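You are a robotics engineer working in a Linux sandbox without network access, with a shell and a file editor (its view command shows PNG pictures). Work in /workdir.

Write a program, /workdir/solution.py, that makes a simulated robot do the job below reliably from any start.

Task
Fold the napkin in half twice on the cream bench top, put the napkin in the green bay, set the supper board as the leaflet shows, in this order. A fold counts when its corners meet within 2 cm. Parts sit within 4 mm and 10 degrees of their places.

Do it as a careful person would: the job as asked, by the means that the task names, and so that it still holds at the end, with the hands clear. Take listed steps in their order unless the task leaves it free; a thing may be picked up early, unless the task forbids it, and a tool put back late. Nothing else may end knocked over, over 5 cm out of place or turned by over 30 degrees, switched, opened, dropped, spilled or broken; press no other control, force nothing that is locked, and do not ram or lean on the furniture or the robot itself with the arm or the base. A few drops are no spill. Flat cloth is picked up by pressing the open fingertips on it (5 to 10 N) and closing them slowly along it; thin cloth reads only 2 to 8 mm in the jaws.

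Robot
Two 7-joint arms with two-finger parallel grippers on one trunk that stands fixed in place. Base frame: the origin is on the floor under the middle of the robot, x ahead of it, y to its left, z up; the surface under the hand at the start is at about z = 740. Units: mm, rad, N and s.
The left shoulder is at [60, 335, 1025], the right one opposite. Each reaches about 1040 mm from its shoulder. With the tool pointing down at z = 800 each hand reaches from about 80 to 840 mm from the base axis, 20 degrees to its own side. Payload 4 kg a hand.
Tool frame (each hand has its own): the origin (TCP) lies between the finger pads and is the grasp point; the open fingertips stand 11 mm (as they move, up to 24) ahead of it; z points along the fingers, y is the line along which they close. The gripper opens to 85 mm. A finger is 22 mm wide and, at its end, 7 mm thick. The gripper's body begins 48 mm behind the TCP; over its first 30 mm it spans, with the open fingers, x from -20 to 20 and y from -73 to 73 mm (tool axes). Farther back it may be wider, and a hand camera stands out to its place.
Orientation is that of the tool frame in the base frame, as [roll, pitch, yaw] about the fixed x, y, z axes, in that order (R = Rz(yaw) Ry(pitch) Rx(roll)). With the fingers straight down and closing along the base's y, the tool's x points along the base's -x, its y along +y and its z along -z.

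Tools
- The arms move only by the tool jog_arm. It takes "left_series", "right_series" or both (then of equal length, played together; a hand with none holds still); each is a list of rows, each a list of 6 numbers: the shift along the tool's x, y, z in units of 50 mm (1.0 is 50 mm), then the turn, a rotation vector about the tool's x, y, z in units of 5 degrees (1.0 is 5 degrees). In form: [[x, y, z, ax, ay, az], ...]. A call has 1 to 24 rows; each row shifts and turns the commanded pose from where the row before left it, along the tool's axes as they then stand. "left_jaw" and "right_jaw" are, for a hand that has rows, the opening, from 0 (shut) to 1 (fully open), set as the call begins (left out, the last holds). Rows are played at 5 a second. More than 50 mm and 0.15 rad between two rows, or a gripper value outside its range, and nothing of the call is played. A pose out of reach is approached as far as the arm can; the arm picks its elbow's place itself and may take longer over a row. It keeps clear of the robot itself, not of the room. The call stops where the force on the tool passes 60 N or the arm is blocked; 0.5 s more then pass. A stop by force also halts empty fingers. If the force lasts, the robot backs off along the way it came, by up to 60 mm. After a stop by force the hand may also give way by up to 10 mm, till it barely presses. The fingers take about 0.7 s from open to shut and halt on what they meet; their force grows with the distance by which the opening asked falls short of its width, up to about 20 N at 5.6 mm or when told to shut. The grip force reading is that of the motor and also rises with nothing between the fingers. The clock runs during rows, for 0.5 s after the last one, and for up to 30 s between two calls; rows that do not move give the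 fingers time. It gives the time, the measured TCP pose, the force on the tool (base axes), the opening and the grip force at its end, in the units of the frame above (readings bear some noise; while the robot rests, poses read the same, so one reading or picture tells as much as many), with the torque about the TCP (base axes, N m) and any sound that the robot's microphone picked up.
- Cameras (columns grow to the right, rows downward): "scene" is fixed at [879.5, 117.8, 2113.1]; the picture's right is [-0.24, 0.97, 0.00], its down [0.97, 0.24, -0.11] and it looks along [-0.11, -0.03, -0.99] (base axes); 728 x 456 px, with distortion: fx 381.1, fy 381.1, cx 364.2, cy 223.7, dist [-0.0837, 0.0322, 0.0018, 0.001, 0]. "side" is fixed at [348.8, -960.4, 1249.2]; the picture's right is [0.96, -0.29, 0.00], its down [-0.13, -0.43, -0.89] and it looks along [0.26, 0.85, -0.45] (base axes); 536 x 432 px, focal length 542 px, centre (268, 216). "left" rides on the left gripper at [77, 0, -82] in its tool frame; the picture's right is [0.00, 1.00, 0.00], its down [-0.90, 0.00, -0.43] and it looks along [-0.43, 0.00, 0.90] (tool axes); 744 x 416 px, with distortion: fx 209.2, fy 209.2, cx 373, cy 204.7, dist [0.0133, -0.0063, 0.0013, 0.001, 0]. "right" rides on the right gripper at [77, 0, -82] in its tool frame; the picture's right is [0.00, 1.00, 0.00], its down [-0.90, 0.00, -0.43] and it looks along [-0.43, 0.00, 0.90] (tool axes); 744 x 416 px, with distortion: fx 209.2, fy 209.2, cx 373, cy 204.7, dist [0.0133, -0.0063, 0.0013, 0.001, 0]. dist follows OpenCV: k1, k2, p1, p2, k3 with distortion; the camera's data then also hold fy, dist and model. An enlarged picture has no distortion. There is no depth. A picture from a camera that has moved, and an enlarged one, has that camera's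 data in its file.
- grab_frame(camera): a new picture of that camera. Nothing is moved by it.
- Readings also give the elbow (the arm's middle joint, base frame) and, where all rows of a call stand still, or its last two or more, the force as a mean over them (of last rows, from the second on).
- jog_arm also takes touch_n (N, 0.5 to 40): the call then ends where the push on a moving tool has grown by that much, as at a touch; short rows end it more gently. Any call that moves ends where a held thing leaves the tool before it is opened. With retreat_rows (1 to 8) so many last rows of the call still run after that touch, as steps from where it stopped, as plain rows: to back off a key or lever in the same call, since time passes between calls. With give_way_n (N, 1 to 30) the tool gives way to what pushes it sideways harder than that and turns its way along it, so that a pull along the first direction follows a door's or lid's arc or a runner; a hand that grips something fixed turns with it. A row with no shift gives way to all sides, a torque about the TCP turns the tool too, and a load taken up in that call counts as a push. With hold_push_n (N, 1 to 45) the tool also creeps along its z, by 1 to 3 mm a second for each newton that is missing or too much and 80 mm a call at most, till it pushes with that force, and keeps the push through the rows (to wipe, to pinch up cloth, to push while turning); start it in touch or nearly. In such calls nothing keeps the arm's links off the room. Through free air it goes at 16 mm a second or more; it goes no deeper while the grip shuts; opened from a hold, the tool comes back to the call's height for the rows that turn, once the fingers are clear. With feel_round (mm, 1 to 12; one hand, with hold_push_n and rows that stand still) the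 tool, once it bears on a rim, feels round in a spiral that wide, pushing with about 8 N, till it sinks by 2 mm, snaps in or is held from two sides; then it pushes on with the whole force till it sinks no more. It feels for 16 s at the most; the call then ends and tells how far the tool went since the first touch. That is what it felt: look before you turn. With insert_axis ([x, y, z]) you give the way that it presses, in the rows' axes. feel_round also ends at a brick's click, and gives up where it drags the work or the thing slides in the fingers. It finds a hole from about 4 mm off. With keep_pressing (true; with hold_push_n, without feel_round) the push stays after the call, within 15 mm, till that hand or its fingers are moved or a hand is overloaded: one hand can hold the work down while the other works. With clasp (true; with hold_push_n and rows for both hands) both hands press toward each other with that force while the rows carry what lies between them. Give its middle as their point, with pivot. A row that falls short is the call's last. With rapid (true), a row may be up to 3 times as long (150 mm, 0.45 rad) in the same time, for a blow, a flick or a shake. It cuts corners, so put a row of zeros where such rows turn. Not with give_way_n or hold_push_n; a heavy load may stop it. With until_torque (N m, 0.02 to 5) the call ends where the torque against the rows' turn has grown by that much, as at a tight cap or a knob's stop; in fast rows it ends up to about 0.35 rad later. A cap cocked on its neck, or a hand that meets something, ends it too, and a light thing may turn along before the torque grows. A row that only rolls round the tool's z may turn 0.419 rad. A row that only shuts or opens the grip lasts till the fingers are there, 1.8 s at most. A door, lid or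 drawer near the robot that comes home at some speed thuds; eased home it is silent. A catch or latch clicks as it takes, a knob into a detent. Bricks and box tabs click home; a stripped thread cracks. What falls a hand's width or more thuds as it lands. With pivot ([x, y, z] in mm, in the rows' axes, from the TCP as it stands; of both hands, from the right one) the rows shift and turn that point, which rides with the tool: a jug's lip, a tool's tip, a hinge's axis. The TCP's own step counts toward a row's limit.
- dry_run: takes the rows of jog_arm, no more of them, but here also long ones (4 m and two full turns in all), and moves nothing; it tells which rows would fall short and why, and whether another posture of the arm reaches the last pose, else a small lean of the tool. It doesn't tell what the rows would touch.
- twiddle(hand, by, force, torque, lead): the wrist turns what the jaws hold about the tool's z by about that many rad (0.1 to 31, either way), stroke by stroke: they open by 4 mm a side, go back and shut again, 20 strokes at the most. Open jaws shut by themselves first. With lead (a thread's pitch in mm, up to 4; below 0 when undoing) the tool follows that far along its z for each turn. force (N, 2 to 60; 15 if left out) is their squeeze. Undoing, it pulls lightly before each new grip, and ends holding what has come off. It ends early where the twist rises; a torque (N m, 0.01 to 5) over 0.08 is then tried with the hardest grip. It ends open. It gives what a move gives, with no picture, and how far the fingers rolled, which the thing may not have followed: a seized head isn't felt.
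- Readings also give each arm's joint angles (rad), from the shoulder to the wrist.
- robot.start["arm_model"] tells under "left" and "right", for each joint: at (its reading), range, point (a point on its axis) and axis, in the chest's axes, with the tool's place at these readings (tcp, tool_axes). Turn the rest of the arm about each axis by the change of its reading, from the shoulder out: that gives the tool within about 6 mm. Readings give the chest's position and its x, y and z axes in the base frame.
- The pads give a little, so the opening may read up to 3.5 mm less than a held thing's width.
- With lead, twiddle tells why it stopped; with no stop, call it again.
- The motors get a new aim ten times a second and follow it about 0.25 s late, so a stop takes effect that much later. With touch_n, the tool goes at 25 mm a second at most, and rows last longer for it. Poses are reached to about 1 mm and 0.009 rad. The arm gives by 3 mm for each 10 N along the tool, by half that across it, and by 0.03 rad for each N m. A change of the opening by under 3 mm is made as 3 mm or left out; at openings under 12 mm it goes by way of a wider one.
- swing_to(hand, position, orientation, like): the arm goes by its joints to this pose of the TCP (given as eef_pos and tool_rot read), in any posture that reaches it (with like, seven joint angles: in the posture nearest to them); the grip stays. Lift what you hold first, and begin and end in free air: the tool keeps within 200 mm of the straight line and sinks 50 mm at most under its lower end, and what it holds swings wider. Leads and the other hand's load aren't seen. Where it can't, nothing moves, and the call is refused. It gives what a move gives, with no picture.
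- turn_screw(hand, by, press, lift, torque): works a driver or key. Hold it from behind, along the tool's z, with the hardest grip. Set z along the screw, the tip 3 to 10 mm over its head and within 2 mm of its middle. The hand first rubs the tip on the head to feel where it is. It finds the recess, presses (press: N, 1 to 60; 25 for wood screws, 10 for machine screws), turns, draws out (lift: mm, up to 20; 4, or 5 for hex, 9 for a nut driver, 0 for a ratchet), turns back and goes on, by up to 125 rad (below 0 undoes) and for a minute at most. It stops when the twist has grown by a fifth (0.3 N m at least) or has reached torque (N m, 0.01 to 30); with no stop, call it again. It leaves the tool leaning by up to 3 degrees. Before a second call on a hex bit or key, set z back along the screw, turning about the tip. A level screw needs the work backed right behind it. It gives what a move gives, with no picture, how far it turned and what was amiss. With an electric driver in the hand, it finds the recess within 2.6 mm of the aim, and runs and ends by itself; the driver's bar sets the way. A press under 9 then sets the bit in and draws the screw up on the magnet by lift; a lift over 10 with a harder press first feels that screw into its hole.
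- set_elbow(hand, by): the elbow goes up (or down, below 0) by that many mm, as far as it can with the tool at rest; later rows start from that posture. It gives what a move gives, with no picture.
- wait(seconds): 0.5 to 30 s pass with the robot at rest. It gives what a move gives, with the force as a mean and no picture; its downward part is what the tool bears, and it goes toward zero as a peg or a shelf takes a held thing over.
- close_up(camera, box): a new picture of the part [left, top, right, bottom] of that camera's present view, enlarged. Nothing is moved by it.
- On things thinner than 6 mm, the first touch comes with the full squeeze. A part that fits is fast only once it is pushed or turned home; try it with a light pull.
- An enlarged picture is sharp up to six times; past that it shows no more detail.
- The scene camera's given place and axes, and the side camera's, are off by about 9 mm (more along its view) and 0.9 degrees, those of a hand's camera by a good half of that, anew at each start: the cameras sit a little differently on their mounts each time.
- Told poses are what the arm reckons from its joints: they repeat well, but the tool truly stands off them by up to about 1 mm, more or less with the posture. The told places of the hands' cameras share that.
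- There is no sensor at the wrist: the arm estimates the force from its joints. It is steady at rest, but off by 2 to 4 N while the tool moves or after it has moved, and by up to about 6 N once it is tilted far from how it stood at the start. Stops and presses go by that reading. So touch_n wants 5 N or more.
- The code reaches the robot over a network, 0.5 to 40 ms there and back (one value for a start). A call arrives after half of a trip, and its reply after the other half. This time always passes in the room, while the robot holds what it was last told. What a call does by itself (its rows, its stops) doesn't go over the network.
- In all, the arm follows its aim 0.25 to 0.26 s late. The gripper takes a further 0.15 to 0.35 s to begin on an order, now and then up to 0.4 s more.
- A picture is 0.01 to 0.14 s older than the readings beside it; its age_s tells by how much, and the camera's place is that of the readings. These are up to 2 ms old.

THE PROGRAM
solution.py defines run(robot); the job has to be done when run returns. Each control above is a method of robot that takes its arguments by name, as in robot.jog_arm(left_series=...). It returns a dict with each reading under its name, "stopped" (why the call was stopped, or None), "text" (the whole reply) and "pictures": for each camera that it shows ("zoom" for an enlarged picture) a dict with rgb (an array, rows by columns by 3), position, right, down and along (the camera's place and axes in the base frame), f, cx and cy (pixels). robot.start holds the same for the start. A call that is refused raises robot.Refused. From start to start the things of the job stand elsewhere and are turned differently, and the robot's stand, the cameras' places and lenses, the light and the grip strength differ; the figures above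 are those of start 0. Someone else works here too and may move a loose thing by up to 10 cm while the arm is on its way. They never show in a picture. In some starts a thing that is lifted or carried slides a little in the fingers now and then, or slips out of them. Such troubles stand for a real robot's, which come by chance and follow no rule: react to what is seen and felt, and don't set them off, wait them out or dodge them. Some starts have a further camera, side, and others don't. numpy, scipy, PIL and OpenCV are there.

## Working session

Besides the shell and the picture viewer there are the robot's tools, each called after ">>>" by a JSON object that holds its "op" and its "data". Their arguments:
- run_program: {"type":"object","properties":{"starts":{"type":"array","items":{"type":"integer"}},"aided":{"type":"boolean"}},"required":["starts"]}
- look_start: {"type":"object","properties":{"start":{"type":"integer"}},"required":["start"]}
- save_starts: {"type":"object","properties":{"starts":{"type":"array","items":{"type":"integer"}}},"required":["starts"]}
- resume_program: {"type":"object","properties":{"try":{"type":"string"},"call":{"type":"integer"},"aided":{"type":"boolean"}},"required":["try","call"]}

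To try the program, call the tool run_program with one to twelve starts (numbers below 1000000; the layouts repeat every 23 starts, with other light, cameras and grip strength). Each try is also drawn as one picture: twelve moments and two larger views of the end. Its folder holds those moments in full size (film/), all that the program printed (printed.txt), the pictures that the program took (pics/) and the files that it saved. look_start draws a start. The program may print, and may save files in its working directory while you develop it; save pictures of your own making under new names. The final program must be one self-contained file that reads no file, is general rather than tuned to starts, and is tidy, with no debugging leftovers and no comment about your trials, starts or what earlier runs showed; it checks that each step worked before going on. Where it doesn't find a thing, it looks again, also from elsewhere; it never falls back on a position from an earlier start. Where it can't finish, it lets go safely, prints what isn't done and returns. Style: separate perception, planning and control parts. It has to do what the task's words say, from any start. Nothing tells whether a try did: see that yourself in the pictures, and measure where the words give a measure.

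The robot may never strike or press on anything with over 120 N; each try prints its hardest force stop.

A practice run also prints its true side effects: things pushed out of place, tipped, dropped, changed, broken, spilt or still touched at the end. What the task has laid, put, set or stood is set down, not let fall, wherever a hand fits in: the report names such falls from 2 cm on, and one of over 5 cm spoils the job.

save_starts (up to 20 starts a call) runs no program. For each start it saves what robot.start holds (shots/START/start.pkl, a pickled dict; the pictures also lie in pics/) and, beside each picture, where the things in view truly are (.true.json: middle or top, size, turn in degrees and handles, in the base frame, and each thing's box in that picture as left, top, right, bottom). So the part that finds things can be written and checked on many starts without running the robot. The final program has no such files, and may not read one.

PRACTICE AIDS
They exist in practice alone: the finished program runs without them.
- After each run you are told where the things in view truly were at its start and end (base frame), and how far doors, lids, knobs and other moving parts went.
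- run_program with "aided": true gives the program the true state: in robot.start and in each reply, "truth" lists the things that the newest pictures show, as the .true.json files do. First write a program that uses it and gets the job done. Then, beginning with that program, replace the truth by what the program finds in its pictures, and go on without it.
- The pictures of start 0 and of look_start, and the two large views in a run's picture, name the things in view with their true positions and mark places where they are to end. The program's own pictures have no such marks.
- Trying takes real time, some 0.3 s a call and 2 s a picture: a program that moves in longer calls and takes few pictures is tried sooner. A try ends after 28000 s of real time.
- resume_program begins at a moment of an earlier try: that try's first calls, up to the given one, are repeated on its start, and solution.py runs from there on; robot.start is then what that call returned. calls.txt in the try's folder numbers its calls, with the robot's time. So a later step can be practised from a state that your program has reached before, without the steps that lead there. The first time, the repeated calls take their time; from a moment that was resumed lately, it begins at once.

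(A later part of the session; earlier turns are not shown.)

>>> {"op": "run_program", "data": {"starts": [346,369,392,365,388,366,389,350,364,345,360,356], "aided": true}}

```text
start 346: the program ran to its end; ended at 752 s after 558 calls; force stops 0; side effects: none; picture: runs/117_start346/film.png
truly, at the start (base frame, mm): napkin middle [280.0, 704.0, 754.0], its own corners [[283.0, 758.0, 741.0], [367.0, 730.0, 750.0], [384.0, 621.0, 742.0], [143.0, 700.0, 741.0]], 36% lying open; cream bench top top [573.0, 615.0, 740.0], turned -45.0 degrees; green bay top [545.0, 488.0, 752.0], turned -45.0 degrees; milk bottle middle [797.0, 117.0, 786.0], turned 117.0 degrees; candle holder middle [438.0, 373.0, 757.0], turned 46.0 degrees; clementine middle [485.0, 300.0, 760.0], turned -23.0 degrees; mince pie middle [543.0, 239.0, 751.0], turned -53.0 degrees; mince pie middle [587.0, 159.0, 751.0], turned 54.0 degrees; candle middle [658.0, 185.0, 766.0], turned 51.0 degrees; candle ring middle [358.0, 395.0, 744.0], turned 169.0 degrees; carrot middle [764.0, 202.0, 749.0], turned 40.0 degrees; supper board middle [615.0, 417.0, 753.0], turned -45.0 degrees
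truly, at the end (base frame, mm): napkin middle [535.0, 491.0, 754.0], its own corners [[429.0, 481.0, 754.0], [427.0, 486.0, 757.0], [427.0, 491.0, 753.0], [428.0, 490.0, 754.0]], 27% lying open; cream bench top top [573.0, 615.0, 740.0], turned -45.0 degrees; green bay top [545.0, 488.0, 752.0], turned -45.0 degrees; milk bottle middle [699.0, 429.0, 798.0], turned 143.0 degrees; candle holder middle [776.0, 351.0, 769.0], turned 43.0 degrees; clementine middle [714.0, 367.0, 772.0], turned -12.0 degrees; mince pie middle [642.0, 373.0, 763.0], turned -45.0 degrees; mince pie middle [720.0, 295.0, 763.0], turned 26.0 degrees; candle middle [776.0, 350.0, 796.0], turned 65.0 degrees; candle ring middle [775.0, 350.0, 790.0], turned 133.0 degrees; carrot middle [634.0, 288.0, 761.0], turned -44.0 degrees

start 369: the program ran to its end; ended at 745 s after 572 calls; force stops 0; side effects: none; picture: runs/117_start369/film.png
truly, at the start (base frame, mm): napkin middle [280.0, 704.0, 754.0], its own corners [[283.0, 758.0, 741.0], [367.0, 730.0, 750.0], [384.0, 621.0, 742.0], [143.0, 700.0, 741.0]], 36% lying open; cream bench top top [573.0, 615.0, 740.0], turned -45.0 degrees; green bay top [545.0, 488.0, 752.0], turned -45.0 degrees; milk bottle middle [797.0, 117.0, 786.0], turned 117.0 degrees; candle holder middle [438.0, 373.0, 757.0], turned 46.0 degrees; clementine middle [485.0, 300.0, 760.0], turned -23.0 degrees; mince pie middle [543.0, 239.0, 751.0], turned -53.0 degrees; mince pie middle [587.0, 159.0, 751.0], turned 54.0 degrees; candle middle [658.0, 185.0, 766.0], turned 51.0 degrees; candle ring middle [358.0, 395.0, 744.0], turned 169.0 degrees; carrot middle [764.0, 202.0, 749.0], turned 40.0 degrees; supper board middle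 [615.0, 417.0, 753.0], turned -45.0 degrees; leaflet middle [821.0, 586.0, 873.0], turned -53.0 degrees; candle rest middle [668.0, 117.0, 748.0], turned -45.0 degrees
truly, at the end (base frame, mm): napkin middle [539.0, 492.0, 758.0], its own corners [[427.0, 484.0, 753.0], [438.0, 484.0, 759.0], [438.0, 476.0, 753.0], [433.0, 481.0, 753.0]], 25% lying open; cream bench top top [573.0, 615.0, 740.0], turned -45.0 degrees; green bay top [545.0, 488.0, 752.0], turned -45.0 degrees; milk bottle middle [699.0, 431.0, 798.0], turned 144.0 degrees; candle holder middle [775.0, 352.0, 769.0], turned 43.0 degrees; clementine middle [714.0, 367.0, 773.0], turned -13.0 degrees; mince pie middle [641.0, 374.0, 763.0], turned -45.0 degrees; mince pie middle [720.0, 295.0, 763.0], turned 25.0 degrees; candle middle [775.0, 351.0, 796.0], turned 65.0 degrees; candle ring middle [775.0, 352.0, 790.0], turned 138.0 degrees; carrot middle [636.0, 287.0, 762.0], turned -45.0 degrees

start 392: the program ran to its end; ended at 750 s after 578 calls; force stops 0; side effects: none; picture: runs/117_start392/film.png
truly, at the start (base frame, mm): napkin middle [280.0, 704.0, 754.0], its own corners [[283.0, 758.0, 741.0], [367.0, 730.0, 750.0], [384.0, 621.0, 742.0], [143.0, 700.0, 741.0]], 36% lying open; cream bench top top [573.0, 615.0, 740.0], turned -45.0 degrees; green bay top [545.0, 488.0, 752.0], turned -45.0 degrees; milk bottle middle [797.0, 117.0, 786.0], turned 117.0 degrees; candle holder middle [438.0, 373.0, 757.0], turned 46.0 degrees; clementine middle [485.0, 300.0, 760.0], turned -23.0 degrees; mince pie middle [543.0, 239.0, 751.0], turned -53.0 degrees; mince pie middle [587.0, 159.0, 751.0], turned 54.0 degrees; candle middle [658.0, 185.0, 766.0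], turned 51.0 degrees; candle ring middle [358.0, 395.0, 744.0], turned 169.0 degrees; carrot middle [764.0, 202.0, 749.0], turned 40.0 degrees; supper board middle [615.0, 417.0, 753.0], turned -45.0 degrees; leaflet middle [821.0, 586.0, 873.0], turned -53.0 degrees
truly, at the end (base frame, mm): napkin middle [533.0, 489.0, 754.0], its own corners [[427.0, 489.0, 755.0], [428.0, 490.0, 757.0], [427.0, 488.0, 753.0], [426.0, 488.0, 754.0]], 27% lying open; cream bench top top [573.0, 615.0, 740.0], turned -45.0 degrees; green bay top [545.0, 488.0, 752.0], turned -45.0 degrees; milk bottle middle [699.0, 431.0, 798.0], turned 144.0 degrees; candle holder middle [776.0, 351.0, 769.0], turned 43.0 degrees; clementine middle [714.0, 367.0, 772.0], turned 10.0 degrees; mince pie middle [642.0, 374.0, 763.0], turned -45.0 degrees; mince pie middle [720.0, 295.0, 763.0], turned 24.0 degrees; candle middle [775.0, 351.0, 796.0], turned 66.0 degrees; candle ring middle [775.0, 351.0, 790.0], turned 135.0 degrees; carrot middle [637.0, 289.0, 762.0], turned -46.0 degrees

start 365: the program ran to its end; ended at 812 s after 597 calls; force stops 0; side effects: none; picture: runs/117_start365/film.png
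truly, at the start (base frame, mm): napkin middle [271.0, 755.0, 755.0], its own corners [[268.0, 787.0, 741.0], [343.0, 790.0, 741.0], [352.0, 726.0, 741.0], [134.0, 715.0, 741.0]], 34% lying open; cream bench top top [538.0, 650.0, 740.0], turned -45.0 degrees; green bay top [509.0, 523.0, 752.0], turned -45.0 degrees; milk bottle middle [853.0, 280.0, 786.0], turned -74.0 degrees; candle holder middle [394.0, 418.0, 757.0], turned -51.0 degrees; clementine middle [457.0, 303.0, 760.0], turned -57.0 degrees; mince pie middle [801.0, 138.0, 751.0], turned -145.0 degrees; mince pie middle [539.0, 239.0, 751.0], turned -28.0 degrees; candle middle [716.0, 117.0, 766.0], turned 134.0 degrees; candle ring middle [382.0, 347.0, 744.0], turned -43.0 degrees; carrot middle [766.0, 202.0, 749.0], turned 48.0 degrees; supper board middle [580.0, 452.0, 753.0], turned -45.0 degrees
truly, at the end (base frame, mm): napkin middle [501.0, 527.0, 755.0], its own corners [[393.0, 528.0, 754.0], [396.0, 522.0, 756.0], [397.0, 525.0, 758.0], [391.0, 526.0, 753.0]], 26% lying open; cream bench top top [538.0, 650.0, 740.0], turned -45.0 degrees; green bay top [509.0, 523.0, 752.0], turned -45.0 degrees; milk bottle middle [662.0, 464.0, 798.0], turned -51.0 degrees; candle holder middle [740.0, 387.0, 769.0], turned -61.0 degrees; clementine middle [678.0, 403.0, 772.0], turned -41.0 degrees; mince pie middle [608.0, 409.0, 763.0], turned -118.0 degrees; mince pie middle [684.0, 330.0, 763.0], turned -47.0 degrees; candle middle [740.0, 387.0, 796.0], turned 156.0 degrees; candle ring middle [739.0, 387.0, 790.0], turned -43.0 degrees; carrot middle [598.0, 323.0, 761.0], turned -45.0 degrees; supper board middle [580.0, 452.0, 753.0], turned -45.0 degrees

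start 388: the program ran to its end; ended at 709 s after 527 calls; force stops 0; side effects: none; picture: runs/117_start388/film.png
truly, at the start (base frame, mm): napkin middle [271.0, 755.0, 755.0], its own corners [[268.0, 787.0, 741.0], [343.0, 790.0, 741.0], [352.0, 726.0, 741.0], [134.0, 715.0, 741.0]], 34% lying open; cream bench top top [538.0, 650.0, 740.0], turned -45.0 degrees; green bay top [509.0, 523.0, 752.0], turned -45.0 degrees; milk bottle middle [853.0, 280.0, 786.0], turned -74.0 degrees; candle holder middle [394.0, 418.0, 757.0], turned -51.0 degrees; clementine middle [457.0, 303.0, 760.0], turned -57.0 degrees; mince pie middle [801.0, 138.0, 751.0], turned -145.0 degrees; mince pie middle [539.0, 239.0, 751.0], turned -28.0 degrees; candle middle [716.0, 117.0, 766.0], turned 134.0 degrees; candle ring middle [382.0, 347.0, 744.0], turned -43.0 degrees; carrot middle [766.0, 202.0, 749.0], turned 48.0 degrees; supper board middle [580.0, 452.0, 753.0], turned -45.0 degrees; candle rest middle [633.0, 152.0, 748.0], turned -45.0 degrees
truly, at the end (base frame, mm): napkin middle [501.0, 527.0, 755.0], its own corners [[393.0, 518.0, 755.0], [395.0, 520.0, 756.0], [394.0, 531.0, 753.0], [395.0, 529.0, 754.0]], 27% lying open; cream bench top top [538.0, 650.0, 740.0], turned -45.0 degrees; green bay top [509.0, 523.0, 752.0], turned -45.0 degrees; milk bottle middle [663.0, 465.0, 798.0], turned -53.0 degrees; candle holder middle [740.0, 387.0, 769.0], turned -61.0 degrees; clementine middle [679.0, 403.0, 772.0], turned -42.0 degrees; mince pie middle [607.0, 408.0, 763.0], turned -117.0 degrees; mince pie middle [685.0, 331.0, 763.0], turned -46.0 degrees; candle middle [740.0, 387.0, 796.0], turned 154.0 degrees; candle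 ring middle [741.0, 388.0, 790.0], turned -43.0 degrees; carrot middle [600.0, 323.0, 761.0], turned -45.0 degrees

start 366: the program ran to its end; ended at 780 s after 544 calls; force stops 0; side effects: none; picture: runs/117_start366/film.png
truly, at the start (base frame, mm): napkin middle [695.0, 137.0, 754.0], its own corners [[722.0, 166.0, 741.0], [775.0, 111.0, 745.0], [711.0, 36.0, 741.0], [606.0, 233.0, 741.0]], 34% lying open; cream bench top top [840.0, -70.0, 740.0], turned -90.0 degrees; green bay top [730.0, -140.0, 752.0], turned -90.0 degrees; milk bottle middle [652.0, -563.0, 786.0], turned 104.0 degrees; candle holder middle [547.0, -152.0, 757.0], turned -178.0 degrees; clementine middle [540.0, -244.0, 760.0], turned 166.0 degrees; mince pie middle [570.0, -354.0, 751.0], turned 91.0 degrees; mince pie middle [782.0, -590.0, 751.0], turned 79.0 degrees; candle middle [887.0, -391.0, 766.0], turned 113.0 degrees; candle ring middle [546.0, -76.0, 744.0], turned 44.0 degrees; carrot middle [679.0, -498.0, 749.0], turned -3.0 degrees; candle rest middle [555.0, -490.0, 748.0], turned -90.0 degrees; supper board middle [730.0, -240.0, 753.0], turned -90.0 degrees
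truly, at the end (base frame, mm): napkin middle [726.0, -132.0, 754.0], its own corners [[644.0, -61.0, 755.0], [649.0, -58.0, 756.0], [647.0, -59.0, 753.0], [648.0, -59.0, 754.0]], 26% lying open; cream bench top top [840.0, -70.0, 740.0], turned -90.0 degrees; green bay top [730.0, -140.0, 752.0], turned -90.0 degrees; milk bottle middle [797.0, -291.0, 798.0], turned 137.0 degrees; candle holder middle [798.0, -400.0, 769.0], turned 146.0 degrees; clementine middle [765.0, -345.0, 772.0], turned 153.0 degrees; mince pie middle [718.0, -400.0, 763.0], turned 127.0 degrees; mince pie middle [719.0, -290.0, 763.0], turned 54.0 degrees; candle middle [798.0, -401.0, 796.0], turned 106.0 degrees; candle ring middle [798.0, -401.0, 790.0], turned 23.0 degrees; carrot middle [652.0, -344.0, 762.0], turned -91.0 degrees; candle rest middle [555.0, -490.0, 748.0], turned -90.0 degrees

start 389: the program ran to its end; ended at 799 s after 540 calls; force stops 0; side effects: none; picture: runs/117_start389/film.png
truly, at the start (base frame, mm): napkin middle [695.0, 137.0, 754.0], its own corners [[722.0, 166.0, 741.0], [775.0, 111.0, 745.0], [711.0, 36.0, 741.0], [606.0, 233.0, 741.0]], 34% lying open; cream bench top top [840.0, -70.0, 740.0], turned -90.0 degrees; green bay top [730.0, -140.0, 752.0], turned -90.0 degrees; milk bottle middle [652.0, -563.0, 786.0], turned 104.0 degrees; candle holder middle [547.0, -152.0, 757.0], turned -178.0 degrees; clementine middle [540.0, -244.0, 760.0], turned 166.0 degrees; mince pie middle [570.0, -354.0, 751.0], turned 91.0 degrees; mince pie middle [782.0, -590.0, 751.0], turned 79.0 degrees; candle middle [887.0, -391.0, 766.0], turned 113.0 degrees; candle ring middle [546.0, -76.0, 744.0], turned 44.0 degrees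; carrot middle [679.0, -498.0, 749.0], turned -3.0 degrees; candle rest middle [555.0, -490.0, 748.0], turned -90.0 degrees; supper board middle [730.0, -240.0, 753.0], turned -90.0 degrees
truly, at the end (base frame, mm): napkin middle [726.0, -131.0, 754.0], its own corners [[644.0, -61.0, 754.0], [648.0, -57.0, 756.0], [648.0, -57.0, 753.0], [649.0, -58.0, 754.0]], 26% lying open; cream bench top top [840.0, -70.0, 740.0], turned -90.0 degrees; green bay top [730.0, -140.0, 752.0], turned -90.0 degrees; milk bottle middle [798.0, -291.0, 798.0], turned 134.0 degrees; candle holder middle [799.0, -400.0, 769.0], turned 146.0 degrees; clementine middle [765.0, -345.0, 772.0], turned 153.0 degrees; mince pie middle [718.0, -400.0, 763.0], turned 126.0 degrees; mince pie middle [718.0, -289.0, 763.0], turned 54.0 degrees; candle middle [799.0, -399.0, 796.0], turned 108.0 degrees; candle ring middle [799.0, -400.0, 790.0], turned 26.0 degrees; carrot middle [652.0, -346.0, 761.0], turned -90.0 degrees; candle rest middle [555.0, -490.0, 748.0], turned -90.0 degrees

start 350: the program ran to its end; ended at 711 s after 525 calls; force stops 0; side effects: none; picture: runs/117_start350/film.png
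truly, at the start (base frame, mm): napkin middle [753.0, -354.0, 755.0], its own corners [[804.0, -352.0, 741.0], [780.0, -435.0, 741.0], [687.0, -448.0, 741.0], [738.0, -212.0, 742.0]], 36% lying open; cream bench top top [651.0, -608.0, 740.0], turned -135.0 degrees; green bay top [523.0, -580.0, 752.0], turned -135.0 degrees; milk bottle middle [168.0, -833.0, 786.0], turned 16.0 degrees; candle holder middle [401.0, -448.0, 757.0], turned -133.0 degrees; clementine middle [351.0, -497.0, 760.0], turned -149.0 degrees; mince pie middle [269.0, -593.0, 751.0], turned -19.0 degrees; mince pie middle [110.0, -776.0, 751.0], turned 119.0 degrees; candle middle [243.0, -671.0, 766.0], turned 54.0 degrees; candle ring middle [485.0, -369.0, 744.0], turned 135.0 degrees; carrot middle [305.0, -891.0, 749.0], turned -49.0 degrees; candle rest middle [152.0, -704.0, 748.0], turned -135.0 degrees; supper board middle [453.0, -650.0, 753.0], turned -135.0 degrees; leaflet middle [584.0, -907.0, 873.0], turned -142.0 degrees
truly, at the end (base frame, mm): napkin middle [522.0, -571.0, 754.0], its own corners [[520.0, -463.0, 755.0], [519.0, -460.0, 753.0], [527.0, -469.0, 757.0], [522.0, -466.0, 756.0]], 26% lying open; cream bench top top [651.0, -608.0, 740.0], turned -135.0 degrees; green bay top [523.0, -580.0, 752.0], turned -135.0 degrees; milk bottle middle [465.0, -735.0, 798.0], turned 49.0 degrees; candle holder middle [388.0, -812.0, 769.0], turned -172.0 degrees; clementine middle [403.0, -749.0, 772.0], turned 165.0 degrees; mince pie middle [331.0, -755.0, 763.0], turned 9.0 degrees; mince pie middle [409.0, -677.0, 763.0], turned 80.0 degrees; candle middle [387.0, -812.0, 796.0], turned 58.0 degrees; candle ring middle [387.0, -812.0, 790.0], turned 105.0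 degrees; carrot middle [324.0, -670.0, 761.0], turned -135.0 degrees; supper board middle [453.0, -650.0, 753.0], turned -135.0 degrees; candle rest middle [152.0, -704.0, 748.0], turned -135.0 degrees

start 364: the program ran to its end; ended at 732 s after 536 calls; force stops 0; side effects: none; picture: runs/117_start364/film.png
truly, at the start (base frame, mm): napkin middle [673.0, -253.0, 755.0], its own corners [[713.0, -270.0, 741.0], [672.0, -335.0, 744.0], [583.0, -325.0, 741.0], [705.0, -115.0, 743.0]], 33% lying open; cream bench top top [615.0, -573.0, 740.0], turned -135.0 degrees; green bay top [488.0, -544.0, 752.0], turned -135.0 degrees; milk bottle middle [234.0, -914.0, 786.0], turned 90.0 degrees; candle holder middle [387.0, -404.0, 757.0], turned -137.0 degrees; clementine middle [302.0, -497.0, 760.0], turned -101.0 degrees; mince pie middle [97.0, -780.0, 751.0], turned -143.0 degrees; mince pie middle [205.0, -598.0, 751.0], turned -124.0 degrees; candle middle [335.0, -950.0, 766.0], turned -99.0 degrees; candle ring middle [519.0, -333.0, 744.0], turned 3.0 degrees; carrot middle [244.0, -808.0, 749.0], turned -32.0 degrees; candle rest middle [117.0, -668.0, 748.0], turned -135.0 degrees; supper board middle [417.0, -615.0, 753.0], turned -135.0 degrees
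truly, at the end (base frame, mm): napkin middle [491.0, -535.0, 754.0], its own corners [[491.0, -429.0, 754.0], [490.0, -425.0, 753.0], [485.0, -432.0, 756.0], [486.0, -429.0, 754.0]], 26% lying open; cream bench top top [615.0, -573.0, 740.0], turned -135.0 degrees; green bay top [488.0, -544.0, 752.0], turned -135.0 degrees; milk bottle middle [431.0, -699.0, 798.0], turned 117.0 degrees; candle holder middle [351.0, -776.0, 769.0], turned 178.0 degrees; clementine middle [368.0, -714.0, 772.0], turned -115.0 degrees; mince pie middle [296.0, -720.0, 763.0], turned -135.0 degrees; mince pie middle [374.0, -641.0, 763.0], turned -135.0 degrees; candle middle [351.0, -776.0, 796.0], turned -54.0 degrees; candle ring middle [351.0, -775.0, 790.0], turned -76.0 degrees; carrot middle [287.0, -633.0, 761.0], turned -135.0 degrees; supper board middle [417.0, -615.0, 753.0], turned -135.0 degrees; candle rest middle [117.0, -668.0, 748.0], turned -135.0 degrees

start 345: the program ran to its end; ended at 753 s after 523 calls; force stops 0; side effects: none; picture: runs/117_start345/film.png
truly, at the start (base frame, mm): napkin middle [689.0, 391.0, 754.0], its own corners [[719.0, 417.0, 740.0], [767.0, 352.0, 741.0], [667.0, 270.0, 744.0], [620.0, 516.0, 741.0]], 35% lying open; cream bench top top [840.0, 130.0, 740.0], turned -90.0 degrees; green bay top [730.0, 60.0, 752.0], turned -90.0 degrees; milk bottle middle [681.0, -400.0, 786.0], turned -165.0 degrees; candle holder middle [556.0, 103.0, 757.0], turned 154.0 degrees; clementine middle [570.0, 15.0, 760.0], turned -110.0 degrees; mince pie middle [563.0, -109.0, 751.0], turned -1.0 degrees; mince pie middle [565.0, -211.0, 751.0], turned -168.0 degrees; candle middle [641.0, -319.0, 766.0],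 turned 61.0 degrees; candle ring middle [579.0, 197.0, 744.0], turned -71.0 degrees; carrot middle [768.0, -303.0, 749.0], turned 20.0 degrees; candle rest middle [555.0, -290.0, 748.0], turned -90.0 degrees; supper board middle [730.0, -40.0, 753.0], turned -90.0 degrees
truly, at the end (base frame, mm): napkin middle [725.0, 69.0, 754.0], its own corners [[647.0, 140.0, 756.0], [648.0, 142.0, 757.0], [650.0, 146.0, 753.0], [651.0, 147.0, 754.0]], 27% lying open; cream bench top top [840.0, 130.0, 740.0], turned -90.0 degrees; green bay top [730.0, 60.0, 752.0], turned -90.0 degrees; milk bottle middle [798.0, -90.0, 798.0], turned -141.0 degrees; candle holder middle [797.0, -200.0, 769.0], turned 88.0 degrees; clementine middle [765.0, -145.0, 772.0], turned -131.0 degrees; mince pie middle [718.0, -200.0, 763.0], turned -18.0 degrees; mince pie middle [719.0, -90.0, 763.0], turned -89.0 degrees; candle middle [797.0, -201.0, 796.0], turned 72.0 degrees; candle ring middle [797.0, -200.0, 790.0], turned -89.0 degrees; carrot middle [653.0, -145.0, 761.0], turned -90.0 degrees

start 360: the program ran to its end; ended at 958 s after 694 calls; force stops 0; side effects: none; picture: runs/117_start360/film.png
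truly, at the start (base frame, mm): napkin middle [678.0, 380.0, 755.0], its own corners [[689.0, 426.0, 741.0], [766.0, 390.0, 741.0], [739.0, 265.0, 741.0], [550.0, 437.0, 741.0]], 35% lying open; cream bench top top [840.0, 130.0, 740.0], turned -90.0 degrees; green bay top [739.0, -119.0, 752.0], turned 85.0 degrees; milk bottle middle [865.0, -383.0, 786.0], turned -39.0 degrees; candle holder middle [581.0, 87.0, 757.0], turned -80.0 degrees; clementine middle [540.0, -89.0, 760.0], turned -168.0 degrees; mince pie middle [696.0, -371.0, 751.0], turned 137.0 degrees; mince pie middle [575.0, -176.0, 751.0], turned -79.0 degrees; candle middle [511.0, -29.0, 766.0], turned -147.0 degrees; candle ring middle [562.0, 232.0, 744.0], turned -71.0 degrees; carrot middle [727.0, -264.0, 749.0], turned 0.0 degrees; candle rest middle [555.0, -290.0, 748.0], turned -90.0 degrees; supper board middle [748.0, -19.0, 753.0], turned 85.0 degrees
truly, at the end (base frame, mm): napkin middle [734.0, -107.0, 757.0], its own corners [[661.0, -30.0, 759.0], [664.0, -32.0, 759.0], [659.0, -32.0, 753.0], [660.0, -28.0, 753.0]], 25% lying open; cream bench top top [840.0, 130.0, 740.0], turned -90.0 degrees; green bay top [739.0, -119.0, 752.0], turned 85.0 degrees; milk bottle middle [685.0, 37.0, 798.0], turned -8.0 degrees; candle holder middle [694.0, 148.0, 769.0], turned -78.0 degrees; clementine middle [722.0, 89.0, 772.0], turned -151.0 degrees; mince pie middle [764.0, 29.0, 763.0], turned -132.0 degrees; mince pie middle [774.0, 140.0, 763.0], turned -59.0 degrees; candle middle [694.0, 148.0, 796.0], turned -129.0 degrees; candle ring middle [694.0, 148.0, 790.0], turned -97.0 degrees; carrot middle [838.0, 79.0, 762.0], turned 87.0 degrees

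start 356: the program ran to its end; ended at 735 s after 520 calls; force stops 0; side effects: none; picture: runs/117_start356/film.png
truly, at the start (base frame, mm): napkin middle [694.0, 276.0, 755.0], its own corners [[724.0, 315.0, 741.0], [779.0, 255.0, 745.0], [718.0, 152.0, 743.0], [599.0, 364.0, 741.0]], 33% lying open; cream bench top top [840.0, 30.0, 740.0], turned -90.0 degrees; green bay top [730.0, -40.0, 752.0], turned -90.0 degrees; milk bottle middle [604.0, -476.0, 786.0], turned 127.0 degrees; candle holder middle [582.0, -57.0, 757.0], turned 175.0 degrees; clementine middle [544.0, -134.0, 760.0], turned -94.0 degrees; mince pie middle [569.0, -215.0, 751.0], turned 65.0 degrees; mince pie middle [552.0, -315.0, 751.0], turned 88.0 degrees; candle middle [772.0, -388.0, 766.0], turned 94.0 degrees; candle ring middle [560.0, 22.0, 744.0], turned 45.0 degrees; carrot middle [710.0, -460.0, 749.0], turned 9.0 degrees; candle rest middle [555.0, -390.0, 748.0], turned -90.0 degrees; supper board middle [730.0, -140.0, 753.0], turned -90.0 degrees
truly, at the end (base frame, mm): napkin middle [723.0, -49.0, 754.0], its own corners [[652.0, -128.0, 756.0], [649.0, -125.0, 756.0], [648.0, -128.0, 753.0], [648.0, -126.0, 754.0]], 26% lying open; cream bench top top [840.0, 30.0, 740.0], turned -90.0 degrees; green bay top [730.0, -40.0, 752.0], turned -90.0 degrees; milk bottle middle [797.0, -190.0, 798.0], turned 150.0 degrees; candle holder middle [797.0, -301.0, 769.0], turned 132.0 degrees; clementine middle [765.0, -246.0, 772.0], turned -112.0 degrees; mince pie middle [717.0, -301.0, 763.0], turned 54.0 degrees; mince pie middle [717.0, -190.0, 763.0], turned -161.0 degrees; candle middle [797.0, -301.0, 796.0], turned 105.0 degrees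; candle ring middle [797.0, -301.0, 790.0], turned 27.0 degrees; carrot middle [652.0, -246.0, 761.0], turned -89.0 degrees
```

```bash
cd /workdir; cp -r src src_117; python3 lg.py 117 | grep -o "^[0-9]* \|=[0-9/]*\|![a-zA-Z]* [a-z0-9]*\|W[0-9./]*\|PE@" | tr '\n' ' ' | sed 's/ \([0-9][0-9][0-9]\)  /\n\1 /g' | cut -c1-260; echo; python3 st4.py 117 | sed 's/np\.[a-z]*[0-9]*(\([^)]*\))/\1/g'; python3 lg.py 117 360 | cut -c1-600; python3 final.py; grep -n "DBG\|Spy\|truth\|open(" solution.py; wc -l solution.py; python3 -m pyflakes solution.py 2>&1 | head; grep -n "#" solution.py | cut -c1-170
```

```text
345  W1.7/1.7   =3/2 W2.0/2.0   =9 W3.3 =8 !STOP 315 !STOP 318
346 !at  W1.5/1.5   =10/3 W3.0/3.0   =12 W3.0 =10 !STOP 355
350 W1.5/1.5   =6/2 W2.1/2.1   =5 W3.3 =12 !STOP 282 !STOP 325
356 W1.6/1.6   =3/3 W1.9/1.9   =7 W3.2 =5 !STOP 274
360 W1.6/1.6   =3/4 W1.9/1.9   =6 W3.1 =7
364 !STOP 62 W1.5/1.5   =3/1 W2.1/2.1   =7 W3.3 =9 !STOP 331
365 !STOP 53 W1.5/1.5   =3/2 W2.1/2.1   =6 W3.3 =7 !STOP 329 !STOP 542
366 W1.7/1.7   =3/2 W2.0/2.0   =8 W3.2 =5 !STOP 297 !STOP 339
369 !STOP 54 W1.7/1.4   =9/8 W2.0/3.1   =14 W2.7 =13 !STOP 334
388 W1.6/1.6   =2/3 W2.0/3.2   =15 W3.2 =12
389 W1.6/1.6   =4/2 W1.9/2.6   =10 W3.2 =6
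392 W1.6/1.6   =5/4 !STOP 143 W2.5/1.9   =6 W3.1 =4 

24
-50 -30 n 0 miss 0 | big swing 0 0 true x,z [nan nan] thick 0
-30 -27 n 0 miss 0 | big swing 0 0 true x,z [nan nan] thick 0
-27 -24 n 3 miss 0 | big swing 1 0 true x,z [-20. -11.] thick 0
-24 -21 n 7 miss 0 | big swing 3 0 true x,z [-19.  -8.] thick 0
-21 -18 n 13 miss 0 | big swing 3 0 true x,z [-18.  -6.] thick 0
-18 0 n 1 miss 0 | big swing 0 0 true x,z [-16.  -5.] thick 0
360 pull sl1 sl2 h[2,1]<-17,-6/-19,-3> W1.6/1.6<-16,4/-20,5> TA@98 L[2,2] 
    F1@121[1,1,1]=3/4 sl1 TU@129 h[1,3]<1,4/-1,4> sl1 h[0,3]<-17,0/-19,1> W1.9/1.9<-16,4/-18,5> TA@158 L[5,2] 
    F2@180[1,2]=6 del:[0.18, sl1 dia(2,0,0)<-36,-4/-34,-3/-29,-14/-32,-13> W3.1<-37,11/-35,11/-32,9/-36,10> ob3 BAY [7.8 2.6] 2 -10 4 =7 DO@224
undefined set()
unused set()
lines 2671 longest 139
2671 solution.py
python3.13: No module named pyflakes
15:# ======================================================================================
16:# Geometry
17:# ======================================================================================
22:SIDES = (1, -1)     # the sign of y on each hand's side
133:# ======================================================================================
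134:# Knowledge of the things
135:# ======================================================================================
140:SIDE = 314.0        # of the napkin
141:CELL = SIDE / 8     # between its white lines
142:HEM = 37.0          # from the last of them to its edge
143:HALF_FOLDED = 150.5     # from a fold to the edges that meet
148:INSET = 33.0        # how far within a corner it is pinched
150:# The board's x runs from the bay to the seats, its y away from the carrot's slot.
168:    pieces: tuple               # convex sets of points whose outlines show; the first has the colour
172:    grip_height: float = 0.0    # how far down the fingertips go
173:    fill: tuple = (0.7, 1.0)    # least and greatest share of the first piece that has the colour
174:    gap: float = 3.0            # how far apart the scraps of that colour lie
175:    proof: float = 0.45         # the share of its outlines that a picture has to bear out
176:    period: float = 0.0         # the turn after which it looks the same; 0 if any turn will do
177:    star: tuple = ()            # radius, height and bearing of a point of its stars
215:    sink: float = RIM       # how deep it sinks into its seat
216:    play: float = 1.5       # how far to try to each side if it meets the rim
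217:    stacked: bool = False   # whether it goes on the part before it
238:    support: float = 0.0    # the share of its outlines that the picture bears out
261:# ======================================================================================
262:# Perception
263:# ======================================================================================
265:LEVER = 200.0   # turns are fitted as arcs at this radius, so that all unknowns are in mm
266:BURNT = 252.0   # a brighter pixel may have lost its colour
345:# ---------------------------------------------------------------- bench and board
498:# ---------------------------------------------------------------- loose parts
690:# ---------------------------------------------------------------- the napkin
745:    flaws: tuple = (0.0, 0.0)   # how far its left and its right corner are out of true
934:# ======================================================================================
935:# Planning
936:# ======================================================================================
939:WRIST = 310.0       # from the TCP back to the wrist
940:REACH = 715.0       # the farthest that the wrist should be from the shoulder
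941:PAD = 11.0          # half a finger's width
942:HOVER = 75.0        # how far over its grasp a hand stops to look
943:SPARE = 12.0        # how much wider than a part the fingers open
1167:# ---------------------------------------------------------------- the napkin: pulling and sliding it
1169:OVERHANG = 110.0    # how far past the bench's end a corner may be drawn
1170:LEG = 170.0         # the longest slide between two looks
1171:SPAN = 935.0        # the farthest from its shoulder that a hand can press on the bench
1172:TRAIL = 290.0       # how far behind a drawn corner the napkin turns
1349:    depths = np.where(aim.into(hem.corners())[:, 0] < -4, 125, 48)      # cloth can be pulled, but not pushed
1409:# ---------------------------------------------------------------- the napkin: holding it by both faces
1411:LIP = 18.0          # how far a hem is made to stick out past the bench's front edge; a longer one hangs straight down
1412:DOUBLE_LIP = 17.0   # and one of two layers, the lower of which droops more
1413:APEX = 33.0         # and the corner of the folded napkin
1414:NEAREST = 295.0     # the nearest that the wrist should come to the shoulder
1415:PLATE = ((50.0, 0.0), (118.0, 455.0))   # middle and half sizes of the plate that the arms stand on, level with the bench
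1417:# Stops of the lower fingertip: x from the front edge, height, and the opening. It comes in under the drooping
1418:# hem and swings that up, then stays put as the fingers close. It never slides inward, or the cloth would buckle.
1420:DEPTH = 17.0        # how far within a hem the fingertips end
1421:PLOUGH = 40.0       # a curled corner buckles if it is lifted straight, so the finger rises this far beside it
1424:# Stops of the shut fingertips: x from the front edge, height, and the tilt that is wished for.
1428:SLACK = 16.0        # how much farther a single layer is drawn, since it sags more
1430:# The same, with x from where the fingertips end.
1447:    tilt: float     # as it takes hold
1448:    facing: int     # the sign of y on the camera's side
1449:    plough: float   # how far the lower finger goes along under the hem, outward to its place
1616:# ======================================================================================
1617:# Control
1618:# ======================================================================================
1622:TWISTED = (0.9, 1.7, 0.9, 1.7, 1.7, 1.7, 1.7)   # how far each joint may be from the plain posture
1875:# ======================================================================================
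1876:# The job
1877:# ======================================================================================
1980:        self.seated = {}    # the part that each finished step has set
2133:        if kind is CARROT:      # its slot leaves the fingers no room to open
2175:            depth = min(5.0, tips - 0.6 - (DECK + RIM) * (step in LEAFLET))     # the fingers stay over the rims
2218:        doubted = [step for step in LEAFLET if step.kind not in (HOLDER, CANDLE)]     # the ring vouches for these
2240:ROUNDS = 28         # moves that it may take to bring a hem to the front edge
2241:ATTEMPTS = 6        # tries at each fold
2242:BUNCHED = 10.5      # the flaw of a bunched napkin's hem
2243:PALE = 3.5          # how much of a single hem is too pale to show at a slant
2244:PLEAT = 2.6         # the most that a pleat of one layer reads in the jaws
2262:        self.last = None    # the latest pull on the crumpled napkin
2263:        self.misses = []    # the ways of taking hold that have failed since one worked
2264:        self.done = 0       # how many of the napkin's steps are done
2323:    # ------------------------------------------------------------ moving it on the bench
2368:            elif misses[:, 0].min() < low:      # the strip comes back only if it is drawn from behind
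2419:    # ------------------------------------------------------------ holding it by its faces
2491:        tucked = hem.whole and hem.fault > allowed      # then the corners are left free to fall open
2492:        clinging = hem.whole and len(self.misses) % 2   # a hem that hangs straight down still sticks out at its corners
2516:    # ------------------------------------------------------------ the folds
2558:    # ------------------------------------------------------------ to the bay/workdir/st4.py:26: RuntimeWarning: Mean of empty slice.
  print(lo,hi,'n',k.sum(),'miss',(R[k,5]<.6).sum(),'| big swing',(k&big).sum(),(R[k&big,5]<.6).sum(),'true x,z',R[k,1:3].mean(0).round(),'thick',(R[k,5]>2.2).sum())
numpy/_core/_methods.py:136: RuntimeWarning: invalid value encountered in divide
  ret = um.true_divide(
```

```bash
cd /workdir && cp solution.py sol_118.py; awk '/^DONE/{f=1} f' runs/117_start360/log.txt | cut -c1-150 | head -90
```

```text
DONE 224 472.6
  approach clementine left (array([0.4, 1.3, 0. ]), 1.0)
  pick failed None 61.6 [ 0.2 -0.1 38.7]
  approach clementine left None
  approach clementine left (array([0.1, 0.6, 0. ]), 1.0)
  hold 46.4 29.9 (array([0.4, 0.9, 0. ]), 0.72)
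  held 46.4 [-0.5 -0.5  0.6] -0.0 0.83 0.75 ('true', array([-0.5, -0.8,  0.6]))
  lift [18, 29, 29, 29, 29, 30]
  held 46.4 [-0.6 -0.2  0.6] -0.0 0.82 0.75 ('true', array([-0.2, -0.4,  0.4]))
  held 46.4 [-0.8 -0.6  0.4] -0.0 0.83 0.65 ('true', array([-0.4, -0.5,  0.1]))
  refit (3, 2) 272 [-0.1  0.2  0. ]
  gap (0, 0) 5.0 [ 0.3 -0.6  0.2] [2.6, 0.9, -0.8]
  refit (3, 2) 309 [-0. -0.  0.]
clementine 519.3 True
  seated [0.4 0.2 0. ] 0 0.73
  approach mince pie right (array([-0.2, -1. ,  0. ]), 1.0)
  hold 48.4 2.5 (array([ 0.7, -0. ,  0.4]), 1.0)
  held 48.4 [0.  0.2 0.1] 0.1 0.99 0.99 ('true', array([-1.2, -0.3, -0.3]))
  lift [18, 28, 38, 37, 45, 45, 45, 45, 45, 45, 45, 45, 45, 45]
  held 48.4 [-0.3  0.   0.3] -0.4 0.99 0.98 ('true', array([-0. ,  0.1, -0.3]))
  held 48.4 [-0.4  0.2  0.3] -0.6 0.97 0.97 ('true', array([-0.7,  0.2, -1.1]))
  refit (3, 2) 207 [ 0.5 -0.1  0. ]
  gap (0, 0) 3.9 [-0.1 -0.2 -2.5] [-2.3, 1.2, -0.5]
  refit (3, 2) 233 [-0.1 -0.3  0. ]
mince pie 566.0 True
  seated [-0.3  0.1  0. ] -1 1.0
  approach mince pie left (array([-0.9, -0.2,  0. ]), 1.0)
  hold 48.4 2.7 (array([ 0.2, -0.4,  0. ]), 0.93)
  held 48.4 [-0.1  0.   0.2] 0.0 0.99 0.99 ('true', array([ 0.1,  0.4, -0.1]))
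  lift [18, 18, 18, 18, 18, 47, 47, 48, 65, 65, 65, 65, 30]
  held 48.4 [ 0.1 -0.2  0. ] -0.3 0.99 0.97 ('true', array([0.2, 0.6, 0.2]))
  held 48.4 [ 0.  -0.4  0. ] -0.3 0.98 0.98 ('true', array([ 0.7, -0.3,  0.3]))
  refit (3, 2) 155 [-0.3  0.3  0. ]
  gap (0, 0) 3.7 [-0.  -0.2 -1.6] [2.7, 2.5, 0.1]
  refit (3, 2) 216 [ 0.1 -0.1  0. ]
mince pie 614.9 True
  seated [0.2 0.1 0. ] 0 1.0
   NOTE 359 {'left hand out of reach, approached as far as the arm can': 'row 3 (row 3: joint 4 at its end (1 is at the shoulder); short by 31.0 mm an
   NOTE 360 {'left hand out of reach, approached as far as the arm can': 'row 1 (row 1: joint 4 at its end (1 is at the shoulder); short by 21.0 mm an
  approach carrot right (array([-0.7,  1.1,  0. ]), 0.83)
  hold 20.4 28.1 (array([0.3, 1.5, 0.8]), 0.88)
  held 20.4 [-0.3 -0.1  0.2] 0.0 0.87 0.87 ('true', array([-0.2,  0.1, -0.4]))
  lift [38, 46, 45, 45, 45, 45, 45, 45, 41, 42, 43, 33, 29]
  held 20.4 [ 0.5  0.2 -0.6] -0.0 0.85 0.85 ('true', array([-0.8, -0. , -0. ]))
  held 20.4 [ 0.7  0.  -0.4] -0.0 0.9 0.9 ('true', array([-0.6, -0.1, -0.2]))
  refit (3, 2) 84 [ 0.5 -0.   0. ]
  refit (12, 6, 3, 2) 85 [0.6 0.  0. ]
  gap (0, 0) -5.5 [-0.6 -0.8  5.4] [-0.7, -0.6, -4.6]
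  refit (3, 2) 136 [-0.7 -0.4  0. ]
carrot 660.7 True
  seated [-0.1 -3.6  0. ] 2 0.82
  approach carrot right (array([0.2, 0.4, 0. ]), 0.72)
  hold 19.9 26.1 (array([-0.3, -0.4, -0.5]), 0.87)
  held 19.9 [-1.4  0.3  0.7] 0.0 0.9 0.9 ('true', array([-1.2,  0.4, -0.4]))
  lift [30, 41, 39, 38, 45, 45, 45, 45, 46, 46, 46, 46, 18]
  held 19.9 [-2.   0.3  1.1] 0.0 0.92 0.82 ('true', array([-0.5,  0.3, -0.7]))
  held 19.9 [-2.   0.1  1.4] 0.0 0.92 0.83 ('true', array([-0.3,  0.1, -0.1]))
  gap (0, 0) 0.2 [0.5 0.3 0.7] [1.1, -1.8, -2.4]
carrot 695.8 True
  seated [-348.4   78.8  -12. ] -85 0.77
  approach carrot right (array([-0. , -0.1,  0. ]), 0.87)
  hold 20.8 29.5 (array([0.5, 0.9, 0.6]), 0.92)
  held 20.8 [-0.1 -0.1 -0.1] 0.0 0.92 0.92 ('true', array([ 0.1, -0.4, -0.9]))
  lift [42, 46, 45, 45, 45, 45, 45, 45, 41, 45, 47, 39, 29]
  held 20.4 [ 0.7 -0.2 -0.4] -0.0 0.85 0.88 ('true', array([-0.3,  0.3, -0.6]))
  held 20.4 [ 0.5  0.3 -0.3] -0.0 0.85 0.88 ('true', array([-0.3,  0.4, -0.5]))
  refit (3, 2) 91 [0.8 0.1 0. ]
  refit (12, 6, 3, 2) 91 [0.8 0.1 0. ]
  gap (0, 0) -5.4 [ 0.6 -0.6  5.7] [-0.8, 0.5, -4.5]
  refit (3, 2) 133 [-0.5 -0.3  0. ]
carrot 731.2 True
  seated [ 0.  -4.2  0. ] 1 0.75
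  approach carrot right (array([0.1, 0.4, 0. ]), 0.77)
  hold 20.4 27.2 (array([ 0.4, -0.2,  0.3]), 0.83)
  held 20.4 [-0.7 -0.2  0.5] 0.0 0.83 0.87 ('true', array([-0.2,  0.1, -0.3]))
  lift [30, 41, 39, 39, 45, 45, 45, 45, 46, 46, 46, 46, 17]
  held 20.4 [-1.8  0.2  0.9] 0.0 0.92 0.82 ('true', array([-0.6, -0.3, -0.7]))
  held 20.4 [-1.9  0.1  0.7] 0.0 0.87 0.77 ('true', array([-0.5,  0. , -0.5]))
  gap (0, 0) -1.3 [0.4 0.4 2.1] [0.5, -1.1, 2.1]
carrot 765.9 True
  seated [-348.4   79.8  -12. ] -85 0.8
  approach carrot right (array([ 0. , -0.1,  0. ]), 0.82)
  hold 20.4 28.9 (array([0.4, 0.4, 0.4]), 0.93)
  held 20.4 [ 0.2 -0.2  0.4] 0.0 0.95 0.93 ('true', array([ 0.2, -0.2, -0.5]))
  lift [42, 46, 45, 45, 45, 45, 45, 45, 41, 45, 46, 39, 29]
  held 20.4 [ 0.9 -0.2 -0.3] 0.0 0.85 0.85 ('true', array([ 0.2, -0.1, -0.3]))
  held 20.4 [ 0.7 -0.1 -0.6] -0.0 0.83 0.88 ('true', array([ 0.1, -0.7, -0.8]))
  refit (3, 2) 84 [0.1 0.4 0. ]
  refit (12, 6, 3, 2) 85 [0.1 0.4 0. ]
  gap (0, 0) -5.2 [-0.5  0.4  5.5] [-1.4, 0.2, -3.9]
```

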